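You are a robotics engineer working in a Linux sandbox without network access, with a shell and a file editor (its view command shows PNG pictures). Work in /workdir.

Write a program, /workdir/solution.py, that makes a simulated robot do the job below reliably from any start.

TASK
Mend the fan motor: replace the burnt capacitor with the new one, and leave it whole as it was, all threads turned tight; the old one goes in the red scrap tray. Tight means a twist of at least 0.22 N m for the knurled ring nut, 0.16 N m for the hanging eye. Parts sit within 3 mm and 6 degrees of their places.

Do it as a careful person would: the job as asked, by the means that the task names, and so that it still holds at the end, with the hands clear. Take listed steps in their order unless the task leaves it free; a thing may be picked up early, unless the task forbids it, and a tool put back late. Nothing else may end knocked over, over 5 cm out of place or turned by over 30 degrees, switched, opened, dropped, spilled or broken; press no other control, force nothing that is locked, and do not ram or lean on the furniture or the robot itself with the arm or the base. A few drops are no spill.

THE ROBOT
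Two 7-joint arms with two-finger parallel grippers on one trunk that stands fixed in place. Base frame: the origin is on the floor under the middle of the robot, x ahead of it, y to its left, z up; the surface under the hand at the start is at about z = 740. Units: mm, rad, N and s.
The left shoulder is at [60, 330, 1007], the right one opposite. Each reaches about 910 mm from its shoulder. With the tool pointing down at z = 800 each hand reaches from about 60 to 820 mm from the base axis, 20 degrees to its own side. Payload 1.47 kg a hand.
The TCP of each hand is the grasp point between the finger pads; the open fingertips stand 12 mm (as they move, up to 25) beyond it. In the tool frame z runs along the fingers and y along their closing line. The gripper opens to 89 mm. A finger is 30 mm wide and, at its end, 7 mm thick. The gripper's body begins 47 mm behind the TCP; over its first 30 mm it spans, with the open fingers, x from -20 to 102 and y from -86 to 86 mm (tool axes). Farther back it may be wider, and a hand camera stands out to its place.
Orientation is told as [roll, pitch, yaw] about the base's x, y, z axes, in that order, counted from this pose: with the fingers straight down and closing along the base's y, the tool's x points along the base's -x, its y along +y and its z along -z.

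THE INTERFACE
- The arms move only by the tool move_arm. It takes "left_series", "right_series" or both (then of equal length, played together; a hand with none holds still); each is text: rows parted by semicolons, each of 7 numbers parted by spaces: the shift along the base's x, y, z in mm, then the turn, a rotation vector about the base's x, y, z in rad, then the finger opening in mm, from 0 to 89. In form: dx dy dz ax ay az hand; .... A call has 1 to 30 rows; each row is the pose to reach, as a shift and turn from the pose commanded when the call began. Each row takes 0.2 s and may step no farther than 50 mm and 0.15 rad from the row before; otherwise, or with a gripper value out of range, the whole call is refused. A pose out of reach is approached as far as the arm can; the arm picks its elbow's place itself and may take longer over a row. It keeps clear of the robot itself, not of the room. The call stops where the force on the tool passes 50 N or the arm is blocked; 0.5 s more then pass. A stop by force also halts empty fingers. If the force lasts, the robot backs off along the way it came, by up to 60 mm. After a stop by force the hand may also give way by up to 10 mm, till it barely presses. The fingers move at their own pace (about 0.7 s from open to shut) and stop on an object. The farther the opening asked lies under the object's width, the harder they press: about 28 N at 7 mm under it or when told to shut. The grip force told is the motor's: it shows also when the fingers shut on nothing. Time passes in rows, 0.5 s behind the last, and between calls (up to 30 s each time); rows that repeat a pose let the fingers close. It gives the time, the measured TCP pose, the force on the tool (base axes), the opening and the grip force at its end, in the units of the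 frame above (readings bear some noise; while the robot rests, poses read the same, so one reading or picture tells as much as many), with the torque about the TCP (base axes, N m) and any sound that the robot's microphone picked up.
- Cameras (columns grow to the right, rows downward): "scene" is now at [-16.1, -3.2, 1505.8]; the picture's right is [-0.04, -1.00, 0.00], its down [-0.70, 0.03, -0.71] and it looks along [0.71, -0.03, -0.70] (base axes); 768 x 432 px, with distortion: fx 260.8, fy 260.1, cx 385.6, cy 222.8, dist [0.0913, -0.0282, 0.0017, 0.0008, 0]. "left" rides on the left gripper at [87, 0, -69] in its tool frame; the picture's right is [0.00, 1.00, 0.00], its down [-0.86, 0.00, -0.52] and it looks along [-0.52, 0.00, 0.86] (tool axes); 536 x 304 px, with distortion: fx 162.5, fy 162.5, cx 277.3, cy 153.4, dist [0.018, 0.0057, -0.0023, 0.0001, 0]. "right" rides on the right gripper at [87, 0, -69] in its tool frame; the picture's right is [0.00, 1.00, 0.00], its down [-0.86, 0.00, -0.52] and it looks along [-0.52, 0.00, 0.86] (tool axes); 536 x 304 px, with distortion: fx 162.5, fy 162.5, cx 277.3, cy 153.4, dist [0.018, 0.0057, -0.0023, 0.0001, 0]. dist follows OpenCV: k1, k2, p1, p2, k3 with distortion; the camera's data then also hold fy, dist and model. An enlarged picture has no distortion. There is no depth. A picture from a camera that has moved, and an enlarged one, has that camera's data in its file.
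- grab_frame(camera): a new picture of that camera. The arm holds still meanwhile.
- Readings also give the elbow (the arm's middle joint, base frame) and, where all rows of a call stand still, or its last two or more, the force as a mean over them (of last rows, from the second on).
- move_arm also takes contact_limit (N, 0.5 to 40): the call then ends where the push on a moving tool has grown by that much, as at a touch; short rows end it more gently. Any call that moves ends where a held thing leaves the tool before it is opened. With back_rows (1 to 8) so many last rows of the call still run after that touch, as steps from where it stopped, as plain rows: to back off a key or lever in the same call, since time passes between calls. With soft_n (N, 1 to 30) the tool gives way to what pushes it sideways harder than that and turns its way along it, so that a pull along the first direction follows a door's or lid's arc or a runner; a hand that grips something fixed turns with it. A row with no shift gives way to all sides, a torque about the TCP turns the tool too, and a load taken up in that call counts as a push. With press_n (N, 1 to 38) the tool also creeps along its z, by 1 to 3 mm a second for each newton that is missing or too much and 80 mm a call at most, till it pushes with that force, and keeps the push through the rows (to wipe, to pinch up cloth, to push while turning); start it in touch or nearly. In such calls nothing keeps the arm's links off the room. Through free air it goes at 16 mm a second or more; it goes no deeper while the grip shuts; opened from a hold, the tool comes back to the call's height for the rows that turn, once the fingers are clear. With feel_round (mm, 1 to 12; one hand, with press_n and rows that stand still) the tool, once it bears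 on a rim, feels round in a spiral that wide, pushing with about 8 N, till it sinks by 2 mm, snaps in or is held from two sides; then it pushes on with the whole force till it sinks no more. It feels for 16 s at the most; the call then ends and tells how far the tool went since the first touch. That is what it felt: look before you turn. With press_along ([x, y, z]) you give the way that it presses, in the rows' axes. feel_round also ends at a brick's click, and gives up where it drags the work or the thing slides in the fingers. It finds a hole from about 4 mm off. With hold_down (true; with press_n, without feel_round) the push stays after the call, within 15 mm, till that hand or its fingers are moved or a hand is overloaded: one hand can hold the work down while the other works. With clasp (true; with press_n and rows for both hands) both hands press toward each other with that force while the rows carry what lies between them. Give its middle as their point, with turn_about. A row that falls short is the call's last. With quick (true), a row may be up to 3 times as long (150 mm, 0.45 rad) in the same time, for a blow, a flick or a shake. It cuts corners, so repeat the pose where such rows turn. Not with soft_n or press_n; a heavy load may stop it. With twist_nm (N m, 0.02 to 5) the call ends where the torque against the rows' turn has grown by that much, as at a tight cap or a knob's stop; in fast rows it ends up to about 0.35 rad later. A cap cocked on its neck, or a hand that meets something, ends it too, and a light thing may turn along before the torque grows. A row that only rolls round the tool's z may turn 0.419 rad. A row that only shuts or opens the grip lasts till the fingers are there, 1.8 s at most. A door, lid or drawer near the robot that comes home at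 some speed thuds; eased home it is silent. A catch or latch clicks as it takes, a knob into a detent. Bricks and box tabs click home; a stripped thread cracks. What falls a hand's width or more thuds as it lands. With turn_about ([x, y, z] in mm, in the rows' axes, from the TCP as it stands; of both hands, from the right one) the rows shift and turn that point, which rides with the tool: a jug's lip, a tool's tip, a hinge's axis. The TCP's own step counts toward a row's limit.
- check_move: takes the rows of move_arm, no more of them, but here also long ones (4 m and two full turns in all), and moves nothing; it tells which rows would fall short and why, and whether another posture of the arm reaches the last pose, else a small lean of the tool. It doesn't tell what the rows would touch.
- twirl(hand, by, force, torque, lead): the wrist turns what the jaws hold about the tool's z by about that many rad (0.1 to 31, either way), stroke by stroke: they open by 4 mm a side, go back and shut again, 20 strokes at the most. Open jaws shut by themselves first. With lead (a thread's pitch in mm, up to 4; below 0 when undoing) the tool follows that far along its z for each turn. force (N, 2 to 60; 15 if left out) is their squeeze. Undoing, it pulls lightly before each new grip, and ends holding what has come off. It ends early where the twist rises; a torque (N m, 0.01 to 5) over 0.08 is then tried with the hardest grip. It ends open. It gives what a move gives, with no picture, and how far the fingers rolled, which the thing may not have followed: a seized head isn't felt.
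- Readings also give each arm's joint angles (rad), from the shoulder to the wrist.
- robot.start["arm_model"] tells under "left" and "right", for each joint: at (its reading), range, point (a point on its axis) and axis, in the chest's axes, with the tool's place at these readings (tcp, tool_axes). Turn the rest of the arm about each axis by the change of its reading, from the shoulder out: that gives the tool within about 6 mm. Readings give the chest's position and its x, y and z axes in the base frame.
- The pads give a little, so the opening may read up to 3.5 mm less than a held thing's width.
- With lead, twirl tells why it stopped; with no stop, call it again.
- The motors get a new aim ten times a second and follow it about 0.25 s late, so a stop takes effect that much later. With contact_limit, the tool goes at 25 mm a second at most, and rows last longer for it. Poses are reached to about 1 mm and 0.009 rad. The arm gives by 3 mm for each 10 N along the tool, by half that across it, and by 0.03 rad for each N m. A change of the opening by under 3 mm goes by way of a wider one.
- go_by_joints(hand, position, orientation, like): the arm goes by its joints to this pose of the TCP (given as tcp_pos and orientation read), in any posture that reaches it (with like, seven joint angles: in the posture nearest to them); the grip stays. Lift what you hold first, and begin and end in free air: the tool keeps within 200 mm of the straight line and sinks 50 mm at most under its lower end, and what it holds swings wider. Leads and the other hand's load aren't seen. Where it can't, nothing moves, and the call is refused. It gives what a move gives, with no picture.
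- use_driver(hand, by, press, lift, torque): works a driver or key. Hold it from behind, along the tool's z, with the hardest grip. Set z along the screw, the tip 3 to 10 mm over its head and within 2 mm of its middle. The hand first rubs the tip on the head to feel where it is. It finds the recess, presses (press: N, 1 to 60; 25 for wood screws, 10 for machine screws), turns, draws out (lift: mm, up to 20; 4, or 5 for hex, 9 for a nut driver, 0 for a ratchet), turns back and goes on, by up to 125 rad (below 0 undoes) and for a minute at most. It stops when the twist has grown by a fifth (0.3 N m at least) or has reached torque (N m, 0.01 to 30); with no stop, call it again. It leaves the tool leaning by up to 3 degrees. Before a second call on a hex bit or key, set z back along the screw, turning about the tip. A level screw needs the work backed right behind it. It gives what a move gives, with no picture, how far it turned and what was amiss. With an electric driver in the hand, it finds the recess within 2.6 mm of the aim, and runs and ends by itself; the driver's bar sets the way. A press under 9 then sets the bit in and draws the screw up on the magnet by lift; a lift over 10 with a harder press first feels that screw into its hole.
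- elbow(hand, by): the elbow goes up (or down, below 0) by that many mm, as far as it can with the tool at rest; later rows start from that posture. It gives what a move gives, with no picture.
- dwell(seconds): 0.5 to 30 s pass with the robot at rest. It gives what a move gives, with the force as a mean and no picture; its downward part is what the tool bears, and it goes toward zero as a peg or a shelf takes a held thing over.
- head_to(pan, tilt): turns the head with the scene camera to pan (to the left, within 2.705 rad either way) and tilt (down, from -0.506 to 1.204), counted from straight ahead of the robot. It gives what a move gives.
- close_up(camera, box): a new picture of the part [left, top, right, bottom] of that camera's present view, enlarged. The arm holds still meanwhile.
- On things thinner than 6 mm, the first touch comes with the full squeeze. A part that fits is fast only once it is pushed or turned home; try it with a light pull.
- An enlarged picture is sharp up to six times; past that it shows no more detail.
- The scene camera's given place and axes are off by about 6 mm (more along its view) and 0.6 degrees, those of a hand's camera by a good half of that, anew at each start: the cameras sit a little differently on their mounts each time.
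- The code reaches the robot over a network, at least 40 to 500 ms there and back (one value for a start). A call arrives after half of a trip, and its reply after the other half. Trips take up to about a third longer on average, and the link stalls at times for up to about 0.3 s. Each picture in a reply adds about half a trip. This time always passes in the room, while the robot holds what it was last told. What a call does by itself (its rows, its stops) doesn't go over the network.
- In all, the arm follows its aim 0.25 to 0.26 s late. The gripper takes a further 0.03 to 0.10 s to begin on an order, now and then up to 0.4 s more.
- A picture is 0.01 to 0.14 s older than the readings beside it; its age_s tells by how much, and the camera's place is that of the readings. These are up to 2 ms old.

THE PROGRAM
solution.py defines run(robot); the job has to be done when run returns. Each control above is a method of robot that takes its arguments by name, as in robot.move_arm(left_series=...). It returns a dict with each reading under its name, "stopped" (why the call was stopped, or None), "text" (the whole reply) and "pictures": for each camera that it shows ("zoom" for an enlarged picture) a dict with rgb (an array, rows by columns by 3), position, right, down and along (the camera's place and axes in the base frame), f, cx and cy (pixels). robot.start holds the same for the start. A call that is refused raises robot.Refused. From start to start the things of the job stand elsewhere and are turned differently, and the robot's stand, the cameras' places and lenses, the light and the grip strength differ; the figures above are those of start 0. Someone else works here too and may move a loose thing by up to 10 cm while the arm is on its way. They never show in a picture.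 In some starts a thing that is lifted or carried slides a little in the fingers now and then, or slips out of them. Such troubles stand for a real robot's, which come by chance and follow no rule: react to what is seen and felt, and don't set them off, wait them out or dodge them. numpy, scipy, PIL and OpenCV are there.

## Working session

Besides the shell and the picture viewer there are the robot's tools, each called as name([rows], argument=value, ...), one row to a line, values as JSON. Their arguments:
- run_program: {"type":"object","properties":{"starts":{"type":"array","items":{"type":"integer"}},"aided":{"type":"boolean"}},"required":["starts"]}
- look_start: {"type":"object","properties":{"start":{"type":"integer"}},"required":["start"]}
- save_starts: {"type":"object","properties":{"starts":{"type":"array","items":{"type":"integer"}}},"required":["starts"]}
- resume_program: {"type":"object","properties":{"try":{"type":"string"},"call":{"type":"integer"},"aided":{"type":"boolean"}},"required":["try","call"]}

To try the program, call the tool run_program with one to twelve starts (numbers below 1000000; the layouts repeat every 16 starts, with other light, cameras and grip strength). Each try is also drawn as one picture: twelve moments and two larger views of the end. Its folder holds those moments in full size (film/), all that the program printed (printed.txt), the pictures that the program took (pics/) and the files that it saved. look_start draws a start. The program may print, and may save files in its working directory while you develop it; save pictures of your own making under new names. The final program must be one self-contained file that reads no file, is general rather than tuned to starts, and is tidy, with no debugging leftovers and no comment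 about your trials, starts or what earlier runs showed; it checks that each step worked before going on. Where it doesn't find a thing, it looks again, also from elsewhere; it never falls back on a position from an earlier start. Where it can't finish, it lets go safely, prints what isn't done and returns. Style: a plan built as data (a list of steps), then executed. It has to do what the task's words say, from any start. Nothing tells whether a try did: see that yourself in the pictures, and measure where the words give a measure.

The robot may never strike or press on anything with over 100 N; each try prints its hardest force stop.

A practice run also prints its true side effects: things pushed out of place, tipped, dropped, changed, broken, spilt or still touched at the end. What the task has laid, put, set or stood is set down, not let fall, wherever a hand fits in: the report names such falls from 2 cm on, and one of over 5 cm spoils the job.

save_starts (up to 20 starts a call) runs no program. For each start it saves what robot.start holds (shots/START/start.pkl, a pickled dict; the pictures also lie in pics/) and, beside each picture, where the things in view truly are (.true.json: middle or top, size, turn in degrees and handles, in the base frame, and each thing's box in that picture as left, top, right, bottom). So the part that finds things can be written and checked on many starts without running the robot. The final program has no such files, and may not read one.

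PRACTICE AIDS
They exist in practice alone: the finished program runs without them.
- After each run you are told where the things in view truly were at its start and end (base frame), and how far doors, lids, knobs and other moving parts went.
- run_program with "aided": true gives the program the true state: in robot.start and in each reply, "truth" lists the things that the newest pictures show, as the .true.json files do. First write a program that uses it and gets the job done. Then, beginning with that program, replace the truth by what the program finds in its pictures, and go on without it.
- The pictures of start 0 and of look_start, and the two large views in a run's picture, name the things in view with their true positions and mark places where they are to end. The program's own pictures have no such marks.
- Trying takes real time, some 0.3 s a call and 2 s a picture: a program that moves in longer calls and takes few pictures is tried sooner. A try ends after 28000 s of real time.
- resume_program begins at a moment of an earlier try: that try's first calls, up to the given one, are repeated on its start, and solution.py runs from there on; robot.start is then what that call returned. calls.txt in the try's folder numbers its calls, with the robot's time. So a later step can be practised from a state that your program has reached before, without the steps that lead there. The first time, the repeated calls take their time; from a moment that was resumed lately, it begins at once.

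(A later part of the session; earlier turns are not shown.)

```bash
cd /workdir && ls && wc -l src/*.py && cat build.sh && ls runs | tail -20
```

```text
build.sh
dev
pics
runs
shots
solution.py
src
start0
  261 src/10_motion.py
  132 src/20_parts.py
  170 src/30_sight.py
  148 src/35_match.py
  153 src/40_bench.py
   83 src/50_mover.py
  178 src/55_finder.py
  171 src/60_handler.py
  218 src/70_job.py
   48 src/80_plan.py
 1562 total
#!/bin/bash
# build.sh [dev files...]: concatenates the sources and the given dev files into solution.py
cd /workdir; cat src/*.py "$@" > solution.py; python3 -m pyflakes solution.py 2>/dev/null | grep -v "LOG\|redefinition"; python3 -c "import ast;ast.parse(open('solution.py').read())"; wc -l solution.py
023_start48
023_start49
023_start52
023_start53
023_start56
023_start58
024_start19
024_start58
025_start26
025_start29
025_start30
025_start34
025_start35
025_start41
025_start46
025_start50
025_start51
025_start54
025_start55
025_start57
```

```bash
cd /workdir && cat src/00*.py src/10_motion.py src/20_parts.py
```

```text
"""Replaces the burnt capacitor of a fan motor and puts the motor together again.

The plan at the end of the file lists the steps. Units are mm, rad and N, in the robot's base frame.
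"""
import itertools
import math
from dataclasses import dataclass
from functools import cache, cached_property

import cv2
import numpy as np
from scipy.optimize import least_squares, minimize
from scipy.spatial.transform import Rotation

X, Y, UP = np.eye(3)
TOOL_DOWN = np.diag([-1.0, 1.0, -1.0])
ROUND = math.pi / 12
SWINGS = sorted(np.arange(-6, 6) * 2 * ROUND, key=abs)
ROLL_LIMIT = 2.75  # of the wrist, to either side
ARM_LENGTH = 643.0  # from the shoulder to the wrist, nearly stretched


class Trouble(Exception):
    """A step did not work out."""


class Dropped(Trouble):
    """A part has left the fingers."""

    def __init__(self, part, pose):
        super().__init__(f"the {part.name} slipped out of the fingers")
        self.part, self.pose = part, pose


# ---------------------------------------------------------------- geometry

def wrap(angle):
    return (angle + math.pi) % (2 * math.pi) - math.pi


def turn(vector):
    return Rotation.from_rotvec(vector).as_matrix()


def turn_vector(axes):
    return Rotation.from_matrix(axes).as_rotvec()


def turn_between(start, end):
    """The shortest turn from one direction to another."""
    return Rotation.align_vectors([end], [start])[0].as_rotvec()


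def rot_z(angle):
    return turn([0.0, 0.0, angle])


def rot_y(angle):
    return turn([0.0, angle, 0.0])


def unit(vector):
    return np.asarray(vector, float) / np.linalg.norm(vector)


def level_distance(a, b):
    return np.linalg.norm(a[..., :2] - b[..., :2], axis=-1)


@dataclass(frozen=True, eq=False)
class Pose:
    """A place with three axes (the columns of a rotation matrix)."""
    pos: np.ndarray
    axes: np.ndarray

    def __matmul__(self, other):
        return Pose(self.carry(other.pos), self.axes @ other.axes)

    def inverse(self):
        return Pose(-self.axes.T @ self.pos, self.axes.T)

    def carry(self, points):
        return np.asarray(points, float) @ self.axes.T + self.pos

    def shifted(self, delta):
        return Pose(self.pos + delta, self.axes)

    def spun(self, angle):
        return Pose(self.pos, rot_z(angle) @ self.axes)

    @property
    def yaw(self):
        return math.atan2(-self.axes[0, 1], self.axes[1, 1])

    @property
    def stands(self):
        return self.axes[2, 2] > 0.99


def upright(pos, yaw=0.0):
    return Pose(np.array(pos, float), rot_z(yaw))


def tool_pose(pos, yaw, lean=0.0):
    """The tool pointing down, turned by yaw; a positive lean raises the camera side."""
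    return Pose(np.array(pos, float), rot_z(yaw) @ rot_y(lean) @ TOOL_DOWN)


# ---------------------------------------------------------------- the arms

def fingertip(opening):
    """How far the fingertips stand beyond the TCP at an opening."""
    return float(np.interp(opening, [0, 10, 25, 40, 55, 70, 89], [24.3, 25.2, 25.3, 24.2, 22.1, 18.9, 12.5]))


@cache
def hand_points(*openings):
    """Points on the outline of the fingers, the gripper's body and the wrist, in the tool frame."""
    fingers = [(x, side * (opening / 2 + out), fingertip(opening) - back)
               for opening in openings for x in (-15, -5, 5, 15) for side in (-1, 1)
               for out, back in ((0, 0), (8, 0), (17, 18), (26, 33), (34, 48))]
    body = [(x, y, -47) for x in (-20, 0, 20) for y in np.linspace(-86, 86, 9)]
    camera = [(x, y, z) for x in (40, 60, 80, 102) for y in (-40, -20, 0, 20, 40) for z in (-47, -90)]
    wrist = [(r * math.cos(a), r * math.sin(a), z) for r, z in ((52, -100), (62, -170), (62, -250))
             for a in np.arange(16) * math.pi / 8]
    return np.array(fingers + body + camera + wrist, float)


class Hand:
    """One arm: its latest readings, its moves and what it holds."""

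    def __init__(self, robot, side):
        self.robot, self.side = robot, side
        self.sign = 1.0 if side == "left" else -1.0
        self.shoulder = np.array([60.0, 330.0 * self.sign, 1007.0])
        self.load, self.hold, self.load_width = None, None, 0.0
        self.snapped = False  # whether a catch was heard since the last grip
        self.missed = []      # poses that the arm did not get to
        self.read(robot.start)
        self.grip = min(self.opening, 89.0)

    def read(self, reply):
        side = self.side
        self.pos = np.array(reply[side + "_tcp_pos"], float)
        self.pose = Pose(self.pos, Rotation.from_euler("xyz", reply[side + "_orientation"]).as_matrix() @ TOOL_DOWN)
        self.opening = reply[side + "_opening"]
        self.twist = reply[side + "_ft_torque"][2]
        self.wrist_roll = self.sign * reply[side + "_joint angles"][6]
        self.stopped = reply["stopped"]
        self.snapped |= "snap" in reply["text"]

    def bearing(self, pos):
        return math.atan2(pos[1] - self.shoulder[1], pos[0] - self.shoulder[0])

    def roll_for(self, pose):
        """The wrist's roll at a pose: 0 with the camera facing away from the shoulder."""
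        return wrap(pose.yaw - self.bearing(pose.pos) - math.pi + 0.25 * self.sign) - 0.25 * self.sign

    def swing_to(self, goal):
        """The turn about the vertical that takes the tool to a pose with the wrist within its range."""
        roll = self.wrist_roll + wrap(self.roll_for(self.pose) - self.wrist_roll)
        return self.roll_for(goal) - roll + wrap(self.bearing(goal.pos) - self.bearing(self.pos))

    def stretch_for(self, pose):
        """The distance from the shoulder to the wrist joint at a pose."""
        wrist = pose.carry([0, 0, -247]) - self.shoulder
        along = wrist @ pose.axes[:, 2]
        return math.hypot(along, np.linalg.norm(wrist - along * pose.axes[:, 2]) - 76)

    def reaches(self, pose):
        if any(level_distance(pose.pos, miss.pos) < 40 and np.abs(pose.axes - miss.axes).max() < 0.2 for miss in self.missed):
            return False
        return 210 < self.stretch_for(pose) < ARM_LENGTH - 13 and -3.15 < self.sign * self.roll_for(pose) < 2.6

    def drawn_in(self, pose):
        """A pose, shifted toward the shoulder as far as it lies out of reach."""
        return pose.shifted(max(self.stretch_for(pose) - ARM_LENGTH, 0) * 1.15 * unit((self.shoulder - pose.pos) * [1, 1, 0]))

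    def expect(self, goal):
        """Checks that the tool is about at a pose."""
        if np.linalg.norm(goal.pos - self.pos) > 12 or np.abs(goal.axes - self.pose.axes).max() > 0.1:
            self.missed.append(goal)
            raise Trouble(f"the {self.side} hand did not get to its goal")

    def rest_pose(self):
        pos = self.shoulder + [210, 210 * self.sign, 143]
        return tool_pose(pos, self.bearing(pos) + math.pi + np.clip(self.wrist_roll, -2.0, 2.0))

    def outline(self):
        """Points on the hand and on what it holds, in the tool frame."""
        points = hand_points(round(self.opening), round(self.opening if self.load else self.grip))
        return np.vstack([points, self.hold.carry(self.load.points)]) if self.load else points

    def play(self, rows, **options):
        text = "; ".join(" ".join(f"{value:.4f}" for value in [*row, self.grip]) for row in rows)
        try:
            self.read(self.robot.move_arm(**{self.side + "_series": text}, **options))
        except self.robot.Refused as refusal:
            raise Trouble(f"a move of the {self.side} arm was refused: {refusal}")
        if self.load and self.opening < max(0.5 * self.load_width, self.load_width - 9):
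            part, self.load = self.load, None
            raise Dropped(part, self.pose @ self.hold)

    def stay(self, rows=1, **options):
        self.play([[0.0] * 6] * rows, **options)

    def set_grip(self, opening):
        self.grip = opening
        self.stay()

    def shift(self, delta, step=40.0, **options):
        count = min(max(1, math.ceil(np.linalg.norm(delta) / step)), 30)
        self.play([[*(delta * k / count), 0, 0, 0] for k in range(1, count + 1)], **options)

    def roll(self, angle, rise=0.0, step=0.41, rest=0, **options):
        count = max(1, math.ceil(abs(angle) / step))
        rows = [[0, 0, rise * k / count, 0, 0, angle * k / count] for k in range(1, count + 1)]
        self.play(rows + rows[-1:] * rest, **options)

    def way_to(self, goal, swing):
        """The straight way to a pose, rolling by about the swing, as a function of 0..1; and the angle turned."""
        start = self.pose
        tilt = turn_between(start.axes[:, 2], goal.axes[:, 2])
        swing += wrap(-turn_vector(start.axes.T @ turn(-tilt) @ goal.axes)[2] - swing)

        def way(t):
            return Pose(start.pos + t * (goal.pos - start.pos), turn(tilt * t) @ start.axes @ rot_z(-swing * t))
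        return way, abs(swing) + np.linalg.norm(tilt)

    def go(self, goal, swing=0.0, step=45.0, **options):
        """Moves straight to a pose; tells whether it got there."""
        for _ in range(4):
            way, angle = self.way_to(goal, swing)
            count = max(1, math.ceil(np.linalg.norm(goal.pos - self.pos) / step), math.ceil(angle / 0.14))
            poses = [way(k / count) for k in range(1, min(count, 20 if angle > 2.8 else 30) + 1)]
            self.play([[*(p.pos - self.pos), *turn_vector(p.axes @ self.pose.axes.T)] for p in poses], **options)
            if self.stopped or len(poses) == count and np.linalg.norm(goal.pos - self.pos) < 8:
                return not self.stopped
            swing *= 1 - len(poses) / count
        return False

    def settle(self, goal, within=0.5, tries=3):
        """Takes out the small error that a move leaves."""
        self.expect(goal)
        for _ in range(tries):
            error, twist = goal.pos - self.pos, turn_vector(goal.axes @ self.pose.axes.T)
            if np.abs(error / [1, 1, 1.5]).max() < within and np.abs(twist).max() < 0.012:
                break
            self.play([[*(0.8 * error), *(0.8 * twist)]])

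    def lower(self, depth, force=4.0):
        """Goes down till something is felt; tells whether it was."""
        end = self.pos[2] - depth
        self.shift(-depth * UP, step=2.5, contact_limit=force)
        return bool(self.stopped) or self.pos[2] > end + 3

    def comes_up(self):
        """Tries a light pull; tells whether the held part follows."""
        height = self.pos[2]
        self.shift(6 * UP, step=2, contact_limit=6)
        return self.pos[2] > height + 3


# ---------------------------------------------------------------- the things

def block(x, y, z):
    return np.array(list(itertools.product(x, y, z)), float)


def turned(*profile):
    """A round body about z, from (radius, height) pairs."""
    angles = np.arange(32) * math.pi / 16
    return np.array([(r * math.cos(a), r * math.sin(a), z) for r, z in profile for a in angles])


def ring(radius, wire, height):
    """A ring in the x-z plane, as a chain of convex pieces."""
    section = turned((wire, 0.0))[::2] + [radius, 0, 0]
    sections = [section @ rot_y(a).T + height * UP for a in np.arange(17) * math.pi / 8]
    return [np.vstack(pair) for pair in zip(sections, sections[1:])]


@cache
def twin_patches(x, y, z):
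    return block(np.linspace(*x, 6), np.outer((-1, 1), np.linspace(*y, 8)).ravel(), (z,))[None]


def ball(middle, radius):
    return np.asarray(middle) + radius * np.vstack([np.eye(3), -np.eye(3)])


def diameters(height, width):
    return tuple((height, rot_z(angle) @ Y, width) for angle in np.arange(12) * math.pi / 12)


@dataclass(frozen=True, eq=False)
class Part:
    """A loose thing. Its frame: origin in the middle of its foot, z up, y along the fingers' closing line."""
    name: str
    pieces: list         # its shape, as convex clouds of points
    tint: str
    period: float        # the turn about z after which it is the same again
    toppled: tuple = ()  # the turns about x and y (degrees) by which it can lie otherwise than upright
    pinches: tuple = ()  # where fingers can hold it: height, closing line, width; the first is used on the motor
    grip: float = 0.0    # on the motor: the TCP over its foot,
    opening: float = 0.0  # and the opening of the fingers round it
    seat: tuple = ()     # its foot on the motor: from the shaft, and over the table
    way_out: tuple = ()  # from the seat: toward the shoulder, and up
    push: float = 5.0    # the force that brings it down there
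    pitch: float = 0.0   # of its thread,
    thread: float = 0.0  # and how far over the seat that begins
    tight: float = 0.0   # N m

    @cached_property
    def points(self):
        return np.vstack(self.pieces)

    @cached_property
    def height(self):
        return self.points[:, 2].max()

    @cached_property
    def middle(self):
        return self.height / 2 * UP

    @cached_property
    def radius(self):
        return np.linalg.norm(self.points - self.middle, axis=1).max()

    @cached_property
    def size(self):
        return np.prod(np.ptp(self.points, axis=0)) ** (1 / 3)

    @property
    def width(self):
        return self.pinches[0][2]

    def resting(self, axes, place):
        """Its pose with these axes when it rests with its middle over a place."""
        return Pose(place - [*(axes @ self.middle)[:2], (self.points @ axes[2]).min()], axes)

    def nearest_alike(self, pose, known):
        """Of the poses that look the same as a pose, the one most like a known pose."""
        if not known or self.period != ROUND:
            return pose
        axis = pose.axes[:, 2]
        if self is NUT and axis @ known.axes[:, 2] < 0:
            axis = -axis
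        axes = turn(turn_between(known.axes[:, 2], axis)) @ known.axes
        return Pose(pose.carry(self.middle) - axes @ self.middle, axes)

    def ways_to_rest(self, place):
        """Poses in which it may rest at a place, in steps of 15 degrees."""
        poses = [self.resting(rot_z(yaw), place) for yaw in np.arange(0, self.period - 0.01, ROUND)]
        for angles in self.toppled:
            axes = turn(np.radians([*angles, 0]))
            poses += [self.resting(rot_z(yaw) @ axes, place) for yaw in np.arange(24) * ROUND]
        return poses


CAPACITOR = dict(pieces=[block((-9, 9), (-19, 19), (0, 28))], pinches=((16, Y, 38), (16, X, 18), (14, UP, 28)),
                 grip=35, opening=54, seat=(-31, 66), way_out=((0, 24),), push=18.0)
EYE = Part("hanging eye", [turned((11, 0), (11, 16)), *ring(15, 4, 32)], "steel", math.pi,
           toppled=((102, 0),), pinches=((32, Y, 8), (32, X, 38), (25.5, UP, 51), (8, X, 22)),
           grip=46, opening=55, seat=(0, 154), way_out=((0, 26),), pitch=1.25, thread=4.5, tight=0.16)
NUT = Part("ring nut", [turned((18, 0), (18, 12))], "brass", ROUND,
           toppled=((0, 90),), pinches=diameters(6, 36) + ((6, UP, 12),),
           grip=25.7, opening=52, seat=(0, 138), way_out=((0, 42),), pitch=1.5, thread=9.0, tight=0.22)
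CANOPY = Part("canopy", [turned((59.5, 0), (59.5, 28), (52, 44), (20, 58)), turned((19.75, 50), (19.75, 76))], "cream", ROUND,
              toppled=((0, 90), (0, 135)), pinches=diameters(68, 39.5),
              grip=83, opening=58, seat=(0, 62), way_out=((0, 50), (30, 88), (32, 120)))
CLIP = Part("clip", [block((-6, 6), (-26, 26), (29, 32)), block((-6, 6), (-26, -23.3), (0, 32)),
                     block((-6, 6), (23.3, 26), (0, 32))], "orange", math.pi,
            toppled=((0, 90), (0, 180), (90, 0)), pinches=((20, Y, 52), (30, X, 12)),
            grip=36, opening=66, seat=(-31, 66), way_out=((0, 42),), push=18.0)
OLD = Part("burnt capacitor", tint="burnt", period=math.pi, toppled=((0, 90), (90, 0)), **CAPACITOR)
NEW = Part("new capacitor", tint="blue", period=2 * math.pi, toppled=((0, 90), (90, 0), (0, 180)), **CAPACITOR)
TRAY = Part("scrap tray", [block((-47, 47), (-62, 62), (0, 4)),
                           *(block((45 * side, 50 * side), (-60, 60), (2, 30)) for side in (-1, 1)),
                           *(block((-45, 45), (60 * side, 65 * side), (2, 30)) for side in (-1, 1))], "red", math.pi)

# The new capacitor has two lines of print on top and two contacts underneath. For each of these faces: the way it
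# looks, its height, and its patches that are marked (1) or blank (-1), as ranges of x and of y to either side.
MARKINGS = [(1, 28, [(1, (0, 6), (0, 6)), (1, (2, 6), (12, 15.5)), (-1, (-6, -2), (12, 15.5))]),
            (-1, 0, [(1, (-1.5, 1.5), (8.5, 11.5)), (-1, (-6, 6), (0, 5)), (-1, (4.5, 7), (7, 15)), (-1, (-7, -4.5), (7, 15))])]

BOARD_HEIGHT, HOUSING_HEIGHT, TRAY_FLOOR = 13.0, 62.0, 4.0
BOARD = [block((-100, 100), (-110, 110), (0, BOARD_HEIGHT)), block((-12, 12), (-128, 128), (0, 8))]
HOUSING = [turned((91, 0), (91, HOUSING_HEIGHT)),
           *(block((80, 110), (-17, 17), (0, 34)) @ rot_z(k * 2 * math.pi / 3) for k in range(3))]
FITTINGS = [turned((9, 0), (9, 168)), block((-44, -18), (-23, 23), (0, 74))]  # the shaft and the socket
VENT_COUNT, VENT_RADIUS = 24, 67.5
LEAFLET_SLOPE, LEAFLET_HEIGHT = 2.8, 270.0cat: 'src/00*.py': No such file or directory
```

```bash
cd /workdir && cat src/30_sight.py src/35_match.py
```

```text
# ---------------------------------------------------------------- seeing

def ramp(value, low, high):
    return np.clip((value - low) / (high - low), 0.0, 1.0)


def band(value, low, high, soft):
    return np.minimum(ramp(value, low - soft, low + soft), ramp(value, high + soft, high - soft))


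# Each tint as a membership of 0..1, from log(R/G), log(B/G) and log(brightness), all relative to the table's grey.
TINTS = {
    "grey": lambda r, b, v: band(r, -0.14, 0.10, 0.02) * band(b, -0.12, 0.10, 0.02) * ramp(v, -1.0, -0.8),
    "cream": lambda r, b, v: band(r - b, 0.085, 0.45, 0.03) * ramp(v, -0.5, -0.3),
    "wood": lambda r, b, v: band(r, 0.22, 0.55, 0.04) * band(b, -0.7, -0.2, 0.04),
    "blue": lambda r, b, v: ramp(b - r, 0.2, 0.5),
    "red": lambda r, b, v: ramp(r, 0.5, 0.8) * ramp(b, -0.45, -0.25),
    "orange": lambda r, b, v: ramp(r + 0.25 * ramp(v, 0.1, 0.4), 0.42, 0.62) * band(-b / np.maximum(r, 0.01), 0.3, 1.9, 0.08),
    "brass": lambda r, b, v: band(r, -0.15, 0.42, 0.06) * ramp(b, -0.45, -0.8),
    "burnt": lambda r, b, v: band(r, 0.06, 0.62 + 0.25 * ramp(v, -0.4, -0.8), 0.05) * ramp(r - b, 0.15, 0.3) * ramp(v, 0.6, -0.4) ** 0.5,
    "steel": lambda r, b, v: band(r - b, -0.2, 0.45, 0.1),
    "white": lambda r, b, v: ramp(v, 0.35, 0.55),
    "black": lambda r, b, v: band(r - b, -0.25, 0.25, 0.05) * ramp(v, -0.6, -0.8),
}


def meet_level(camera, rays, z):
    """Where rays, in a camera's axes, come down to a height."""
    rays = rays @ camera.axes.T
    return camera.pos + rays * (z - camera.pos[2]) / np.minimum(rays[..., 2:], -1e-3)


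class View:
    """A picture without distortion and the camera that took it."""

    def __init__(self, picture, pose, grey):
        self.rgb = picture["rgb"].astype(np.float32)
        self.f, self.centre = picture["f"], np.array([picture["cx"], picture["cy"]])
        self.pose, self.pos, self.grey = pose, pose.pos, grey

    def shrunk(self, factor):
        rgb = cv2.resize(self.rgb, None, fx=factor, fy=factor, interpolation=cv2.INTER_AREA)
        cx, cy = (self.centre + 0.5) * factor - 0.5
        return View(dict(rgb=rgb, f=self.f * factor, cx=cx, cy=cy), self.pose, self.grey)

    def project(self, points):
        local = (np.asarray(points, float) - self.pos) @ self.pose.axes
        return local[..., :2] / np.maximum(local[..., 2:], 1.0) * self.f + self.centre

    def rays(self, pixels):
        flat = (np.asarray(pixels, float) - self.centre) / self.f
        return np.concatenate([flat, np.ones_like(flat[..., :1])], -1)

    def on_level(self, pixels, z):
        return meet_level(self.pose, self.rays(pixels), z)

    @cached_property
    def smooth(self):
        return cv2.GaussianBlur(self.rgb, (0, 0), 0.9)

    @cached_property
    def slopes(self):
        """The steepness of the colours, and its direction as the cosine and sine of the doubled angle."""
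        logs = np.log(self.smooth + 25)
        dx, dy = cv2.Sobel(logs, -1, 1, 0) / 8, cv2.Sobel(logs, -1, 0, 1) / 8
        power = (dx * dx + dy * dy).mean(2) + 1e-12
        return np.sqrt(power), (dx * dx - dy * dy).mean(2) / power, 2 * (dx * dy).mean(2) / power

    def tint(self, name, scale=1.0):
        """How much each pixel has a tint. Steel is told from the table by its sheen, which needs the pixels per mm."""
        red, green, blue = np.moveaxis(np.log((self.smooth + 4) / (self.grey + 4)), -1, 0)
        share = TINTS[name](red - green, blue - green, np.maximum(red, np.maximum(green, blue)))
        if name == "steel":
            sheen = cv2.morphologyEx(green, cv2.MORPH_GRADIENT, np.ones((2 * round(1.5 * scale) + 1,) * 2))
            share = share * (0.3 + 0.5 * ramp(sheen, 0.08, 0.25))
        return share.astype(np.float32)

    def sample(self, image, points):
        """What the image shows at a grid of points."""
        pixels = self.project(points).astype(np.float32)
        return cv2.remap(image, pixels[..., 0], pixels[..., 1], cv2.INTER_LINEAR)


def pose_of(picture):
    return Pose(np.array(picture["position"]), np.column_stack([picture["right"], picture["down"], picture["along"]]))


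class Camera:
    """Takes enlarged pictures of places in the room. A hand's camera has an error on its mount, which can be calibrated."""

    def __init__(self, robot, hand=None):
        self.robot, self.hand, self.name = robot, hand, hand.side if hand else "scene"
        self.whole = robot.start["pictures"][self.name]
        self.size = np.array(self.whole["rgb"].shape[1::-1])
        self.reading = pose_of(self.whole)
        self.mount = hand.pose.inverse() @ self.reading if hand else None
        self.error = upright([0, 0, 0])
        self.grey = np.full(3, 128.0, np.float32)

    def look(self, points=None):
        """A picture that takes in the points, or all that the camera sees."""
        low, high = np.zeros(2), self.size
        if points is not None:
            pixels = View(self.whole, self.hand.pose @ self.mount if self.hand else self.reading, self.grey).project(points)
            low, high = pixels.min(0), pixels.max(0)
        span = self.size * np.clip(((high - low) / self.size).max(), 1 / 6, 1)
        corner = np.clip((low + high - span) / 2, 0, self.size - span)
        box = [int(round(v)) for v in (*corner, *(corner + span))]
        picture = self.robot.close_up(camera=self.name, box=box)["pictures"]["zoom"]
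        self.reading = pose_of(picture)
        if self.hand:
            self.reading = Pose(self.hand.pos + self.reading.axes @ (self.mount.pos @ self.mount.axes), self.reading.axes)
        return View(picture, self.reading @ self.error, self.grey)

    def learn_grey(self, points, view=None):
        """Takes the table's colour from where a picture, or else the first one, shows these points of it."""
        view = view or View(self.whole, pose_of(self.whole), self.grey)
        pixels = np.round(view.project(points)).astype(int)
        pixels = pixels[((pixels >= 0) & (pixels < view.rgb.shape[1::-1])).all(1)]
        colours = view.rgb[pixels[:, 1], pixels[:, 0]]
        colours = colours[(np.ptp(colours, axis=1) < 0.25 * colours.max(1)) & (colours.max(1) > 55)]
        if len(colours) > 30:
            self.grey = view.grey = np.median(colours, axis=0)


def find_vents(view, near, level):
    """The rays to the motor's vents that are in full sight and the middle of their circle, or None."""
    light = cv2.GaussianBlur(view.rgb.mean(2), (0, 0), 0.5)
    dark = 1 - light / (1 + cv2.morphologyEx(cv2.GaussianBlur(light, (0, 0), 1), cv2.MORPH_CLOSE, np.ones((17, 17))))
    darkest = cv2.dilate(dark, np.ones((9, 9)))
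    count, labels, stats, middles = cv2.connectedComponentsWithStats(np.uint8((dark > darkest / 2) & (darkest > 0.33)))
    lengths = np.zeros(count)
    for k in range(1, count):
        if 12 <= stats[k, cv2.CC_STAT_AREA] <= 400:
            spot = view.on_level(np.argwhere(labels == k)[:, ::-1], level)[:, :2]
            narrow, long = np.sqrt(12 * np.abs(np.linalg.eigvalsh(np.cov(spot.T))))
            lengths[k] = long if 4.8 < long < 8.2 and 1.8 < narrow < 3.8 else 0
    pixels, lengths = middles[lengths > 0], lengths[lengths > 0]
    middles = near[:2] + np.array(list(itertools.product(range(-60, 61), repeat=2)))
    misses = np.abs(level_distance(view.on_level(pixels, level), middles[:, None]) - VENT_RADIUS)
    best = np.argmin(np.minimum(misses, 4).sum(1))
    vents = misses[best] < 3.5
    if vents.sum() < 7:
        return None
    return view.rays(pixels[vents & (lengths > 0.92 * np.median(lengths[vents]))]), middles[best]


def calibrate(camera, sightings, foot, doubt):
    """Fits the camera's error and the motor's pose to sightings (the camera's reading, the rays to vents).

    The doubt is that of the foot's height. The motor's yaw is told up to the vents' spacing.
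    """
    def vents(x):
        error, jitters = Pose(x[3:6], turn(x[6:9])), x[9:].reshape(-1, 3)
        spots = np.vstack([meet_level(reading.shifted(jitter) @ error, rays, foot[2] + x[2] + HOUSING_HEIGHT)
                           for (reading, rays), jitter in zip(sightings, jitters)])
        spots = (spots - foot - x[:3]) @ [1, 1j, 0]
        return np.abs(spots), np.exp(1j * VENT_COUNT * np.angle(spots))

    def misses(x):
        radii, phases = vents(x)
        return np.r_[(radii - VENT_RADIUS) / 0.15, np.angle(phases / phases.sum()) / VENT_COUNT * VENT_RADIUS / 0.15, x / doubts]
    doubts = np.array([30, 30, doubt] + [4] * 3 + [0.006] * 3 + [0.35] * 3 * len(sightings))
    fit = least_squares(misses, np.zeros(len(doubts)), loss="soft_l1", f_scale=2.0, x_scale=doubts)
    if np.median(np.abs(fit.fun)) > 2:
        raise Trouble("the views of the motor do not agree")
    camera.error = Pose(fit.x[3:6], turn(fit.x[6:9]))
    return upright(foot + fit.x[:3], np.angle(vents(fit.x)[1].sum()) / VENT_COUNT)


# ---------------------------------------------------------------- fitting shapes to pictures

FREE = np.diag([1, 1, 1, 0.04, 0.04, 0.04])  # steps of a pose: a shift, and a turn about the part's middle
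ON_TABLE, SPIN = FREE[[0, 1, 5]], FREE[[5]]


@dataclass(frozen=True)
class Match:
    pose: Pose
    score: float
    outline: float  # the share of the outline that lies on edges
    fill: float     # the share of the inside that has the part's colour

    def beats(self, other, margin):
        return self.score > other.score + margin * abs(other.score)


class Evidence:
    """What a picture says for a part: its colour inside a silhouette, and edges along the outline."""
    PAD = 200

    def __init__(self, view, part, near):
        self.view, self.part = view, part
        self.scale = view.f / np.linalg.norm(near - view.pos)
        self.size = self.scale * part.size
        steep, cosine, sine = view.slopes
        faint = max(0.008, 3 * np.percentile(steep, 30))
        ridge = (steep / cv2.dilate(steep, np.ones((5, 5)))) ** 2 * steep ** 2 / (steep ** 2 + faint ** 2)
        black = view.tint("black")
        seen = 1 - cv2.erode(black, np.ones((3, 3)))
        self.tint = tint = view.tint(part.tint, self.scale)
        self.marks = np.zeros_like(tint)
        if part is NEW:
            self.marks = cv2.morphologyEx(tint, cv2.MORPH_BLACKHAT, np.ones((2 * round(3.5 * self.scale) + 1,) * 2))
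        if part is NUT:  # its glare tells nothing either way
            tint = np.maximum(tint, view.tint("white") / 2)
        colour = (2 * (tint + self.marks) - 1) * (1 - black)
        layers = np.dstack([colour, ridge * cosine * seen, ridge * sine * seen, seen])
        self.layers = np.pad(layers.astype(np.float32), ((self.PAD,) * 2, (self.PAD,) * 2, (0, 0)))

    def template(self, pose):
        """The silhouette's corner in the layers, and the weights of its pixels."""
        outlines = [self.view.project(pose.carry(piece)) for piece in self.part.pieces]
        corner = np.floor(np.vstack(outlines).min(0)).astype(int) - 3
        size = np.minimum(np.ceil(np.vstack(outlines).max(0)).astype(int) + 4 - corner, 600)
        mask = np.zeros(size[::-1] * 3, np.uint8)
        for outline in outlines:
            cv2.fillConvexPoly(mask, cv2.convexHull(np.int32(((outline - corner) * 3 + 1) * 8)), 255, shift=3)
        mask = cv2.GaussianBlur(cv2.resize(mask, tuple(size), interpolation=cv2.INTER_AREA) / np.float32(255), (3, 3), 0.6)
        dx, dy = cv2.Sobel(mask, -1, 1, 0) / 8, cv2.Sobel(mask, -1, 0, 1) / 8
        steep = np.hypot(dx, dy) + 1e-6
        edge = np.dstack([(dx * dx - dy * dy) / steep, 2 * dx * dy / steep, -0.2 * steep]) / np.float32(1.5 * self.size)
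        return corner + self.PAD, np.dstack([mask / np.float32(self.size ** 2), edge])

    def window(self, corner, size):
        if (corner < 0).any() or (corner + size > self.layers.shape[1::-1]).any():
            return np.zeros((*size[::-1], 4), np.float32)
        return self.layers[corner[1]:corner[1] + size[1], corner[0]:corner[0] + size[0]]

    def judge(self, pose):
        """The score of a pose, and the shares of its outline and its inside that the picture bears out."""
        corner, weights = self.template(pose)
        layers = self.window(corner, np.array(weights.shape[1::-1]))
        colour, cosine, sine, length = np.einsum("ijk,ijk->k", layers, weights)
        area = np.einsum("ij,ij", layers[..., 3], weights[..., 0])
        length = min(length, 0.5 * weights[..., 3].sum())
        return (colour + cosine + sine + length + self.markings(pose), (cosine + sine) / (-3 * length),
                (1 + colour / max(area, 1e-6)) / 2)

    def markings(self, pose):
        """How well the marks on the new capacitor fit a pose."""
        for side, z, marks in MARKINGS if self.part is NEW else ():
            if side * pose.axes[:, 2] @ unit(self.view.pos - pose.carry(z * UP)) > 0.25:
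                shares = [sign * self.view.sample(self.marks, pose.carry(twin_patches(x, y, z))).mean() for sign, x, y in marks]
                return sum(shares) - 0.2
        return 0.0

    def blending(self, pose):
        """The share of the picture close round a pose that has the part's colour too."""
        outside = np.ones(self.tint.shape, np.uint8)
        cv2.fillConvexPoly(outside, cv2.convexHull(np.int32(self.view.project(pose.carry(self.part.points)))), 0)
        away = cv2.distanceTransform(outside, cv2.DIST_L2, 5) / self.scale
        surroundings = self.tint[(away > 2) & (away < 7)]
        return np.mean(surroundings > 0.75) if surroundings.size else 1.0

    def slide(self, pose, reach):
        """Slides a pose on its level to where it fits best."""
        corner, weights = self.template(pose)
        span = min(int(reach * self.scale) + 1, self.PAD // 2)
        layers = self.window(corner - span, np.array(weights.shape[1::-1]) + 2 * span)
        shift = np.array(cv2.minMaxLoc(cv2.matchTemplate(layers, weights, cv2.TM_CCORR))[3]) - span
        middle = pose.carry(self.part.middle)
        return pose.shifted(self.view.on_level(self.view.project(middle) + shift, middle[2]) - middle)


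class Matcher:
    """Fits a part to one or more pictures."""

    def __init__(self, views, part, near):
        self.views, self.part = views, part
        self.fine = [Evidence(view, part, near) for view in views]
        self.coarse = [Evidence(e.view.shrunk(min(1.0, 40 / e.size)), part, near) for e in self.fine]

    def judge(self, pose, evidence=None):
        return Match(pose, *np.mean([e.judge(pose) for e in evidence or self.fine], axis=0))

    def convinces(self, match):
        blending = np.mean([evidence.blending(match.pose) for evidence in self.fine])
        return match.outline > max(0.38, blending + 0.2) and match.fill > 0.3 and match.outline + match.fill > 1.05

    def climb(self, pose, moves, evidence):
        """The best match near a pose, by the allowed moves."""
        middle = pose.carry(self.part.middle)

        def moved(x):
            shift, swing = np.split(x @ moves * 2.5 / evidence[0].scale, 2)
            return Pose(middle + shift + turn(swing) @ (pose.pos - middle), turn(swing) @ pose.axes)
        simplex = np.vstack([np.zeros(len(moves)), np.eye(len(moves))]) - 1 / (len(moves) + 1)
        best = minimize(lambda x: 0.001 * x @ x - self.judge(moved(x), evidence).score, simplex[0], method="Nelder-Mead",
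                        options=dict(initial_simplex=simplex, xatol=0.08, fatol=1.0, maxfev=15 * len(moves) ** 2))
        return self.judge(moved(best.x), evidence)

    def fit(self, guesses, reach, moves=ON_TABLE):
        """The best match, from coarse to fine, starting from several guesses."""
        def best(matches, count):
            return sorted(matches, key=lambda match: -match.score)[:count]
        guesses = [self.coarse[0].slide(guess, reach) if reach else guess for guess in guesses]
        matches = best((self.judge(guess, self.coarse) for guess in guesses), 6)
        matches = best((self.climb(match.pose, moves, self.coarse) for match in matches), 3)
        return best((self.climb(match.pose, moves, self.fine) for match in matches), 1)[0]

    def fit_resting(self, places, known):
        """The best match of the part resting near one of the places: upright, toppled, or else leaning on something.

        A single picture tells poorly on which side a part lies, so the side that is known then holds.
        """
        guesses = [pose for place in places for pose in self.part.ways_to_rest(np.array(place))]
        if known and len(self.views) == 1:
            guesses = [pose for pose in guesses if abs(pose.axes[2] @ known.axes[2]) > 0.9] or guesses
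        groups = [pose for pose in guesses if pose.stands], [pose for pose in guesses if not pose.stands]
        matches = [self.fit(group, 35) for group in groups if group]
        match = matches[-1] if matches[-1].beats(matches[0], 0.1) else matches[0]
        if self.part.toppled and len(self.views) > 1 and len(places) > 1:
            leaning = self.climb(match.pose, FREE, self.fine)
            return leaning if leaning.beats(match, 0.2) else match
        return match
```

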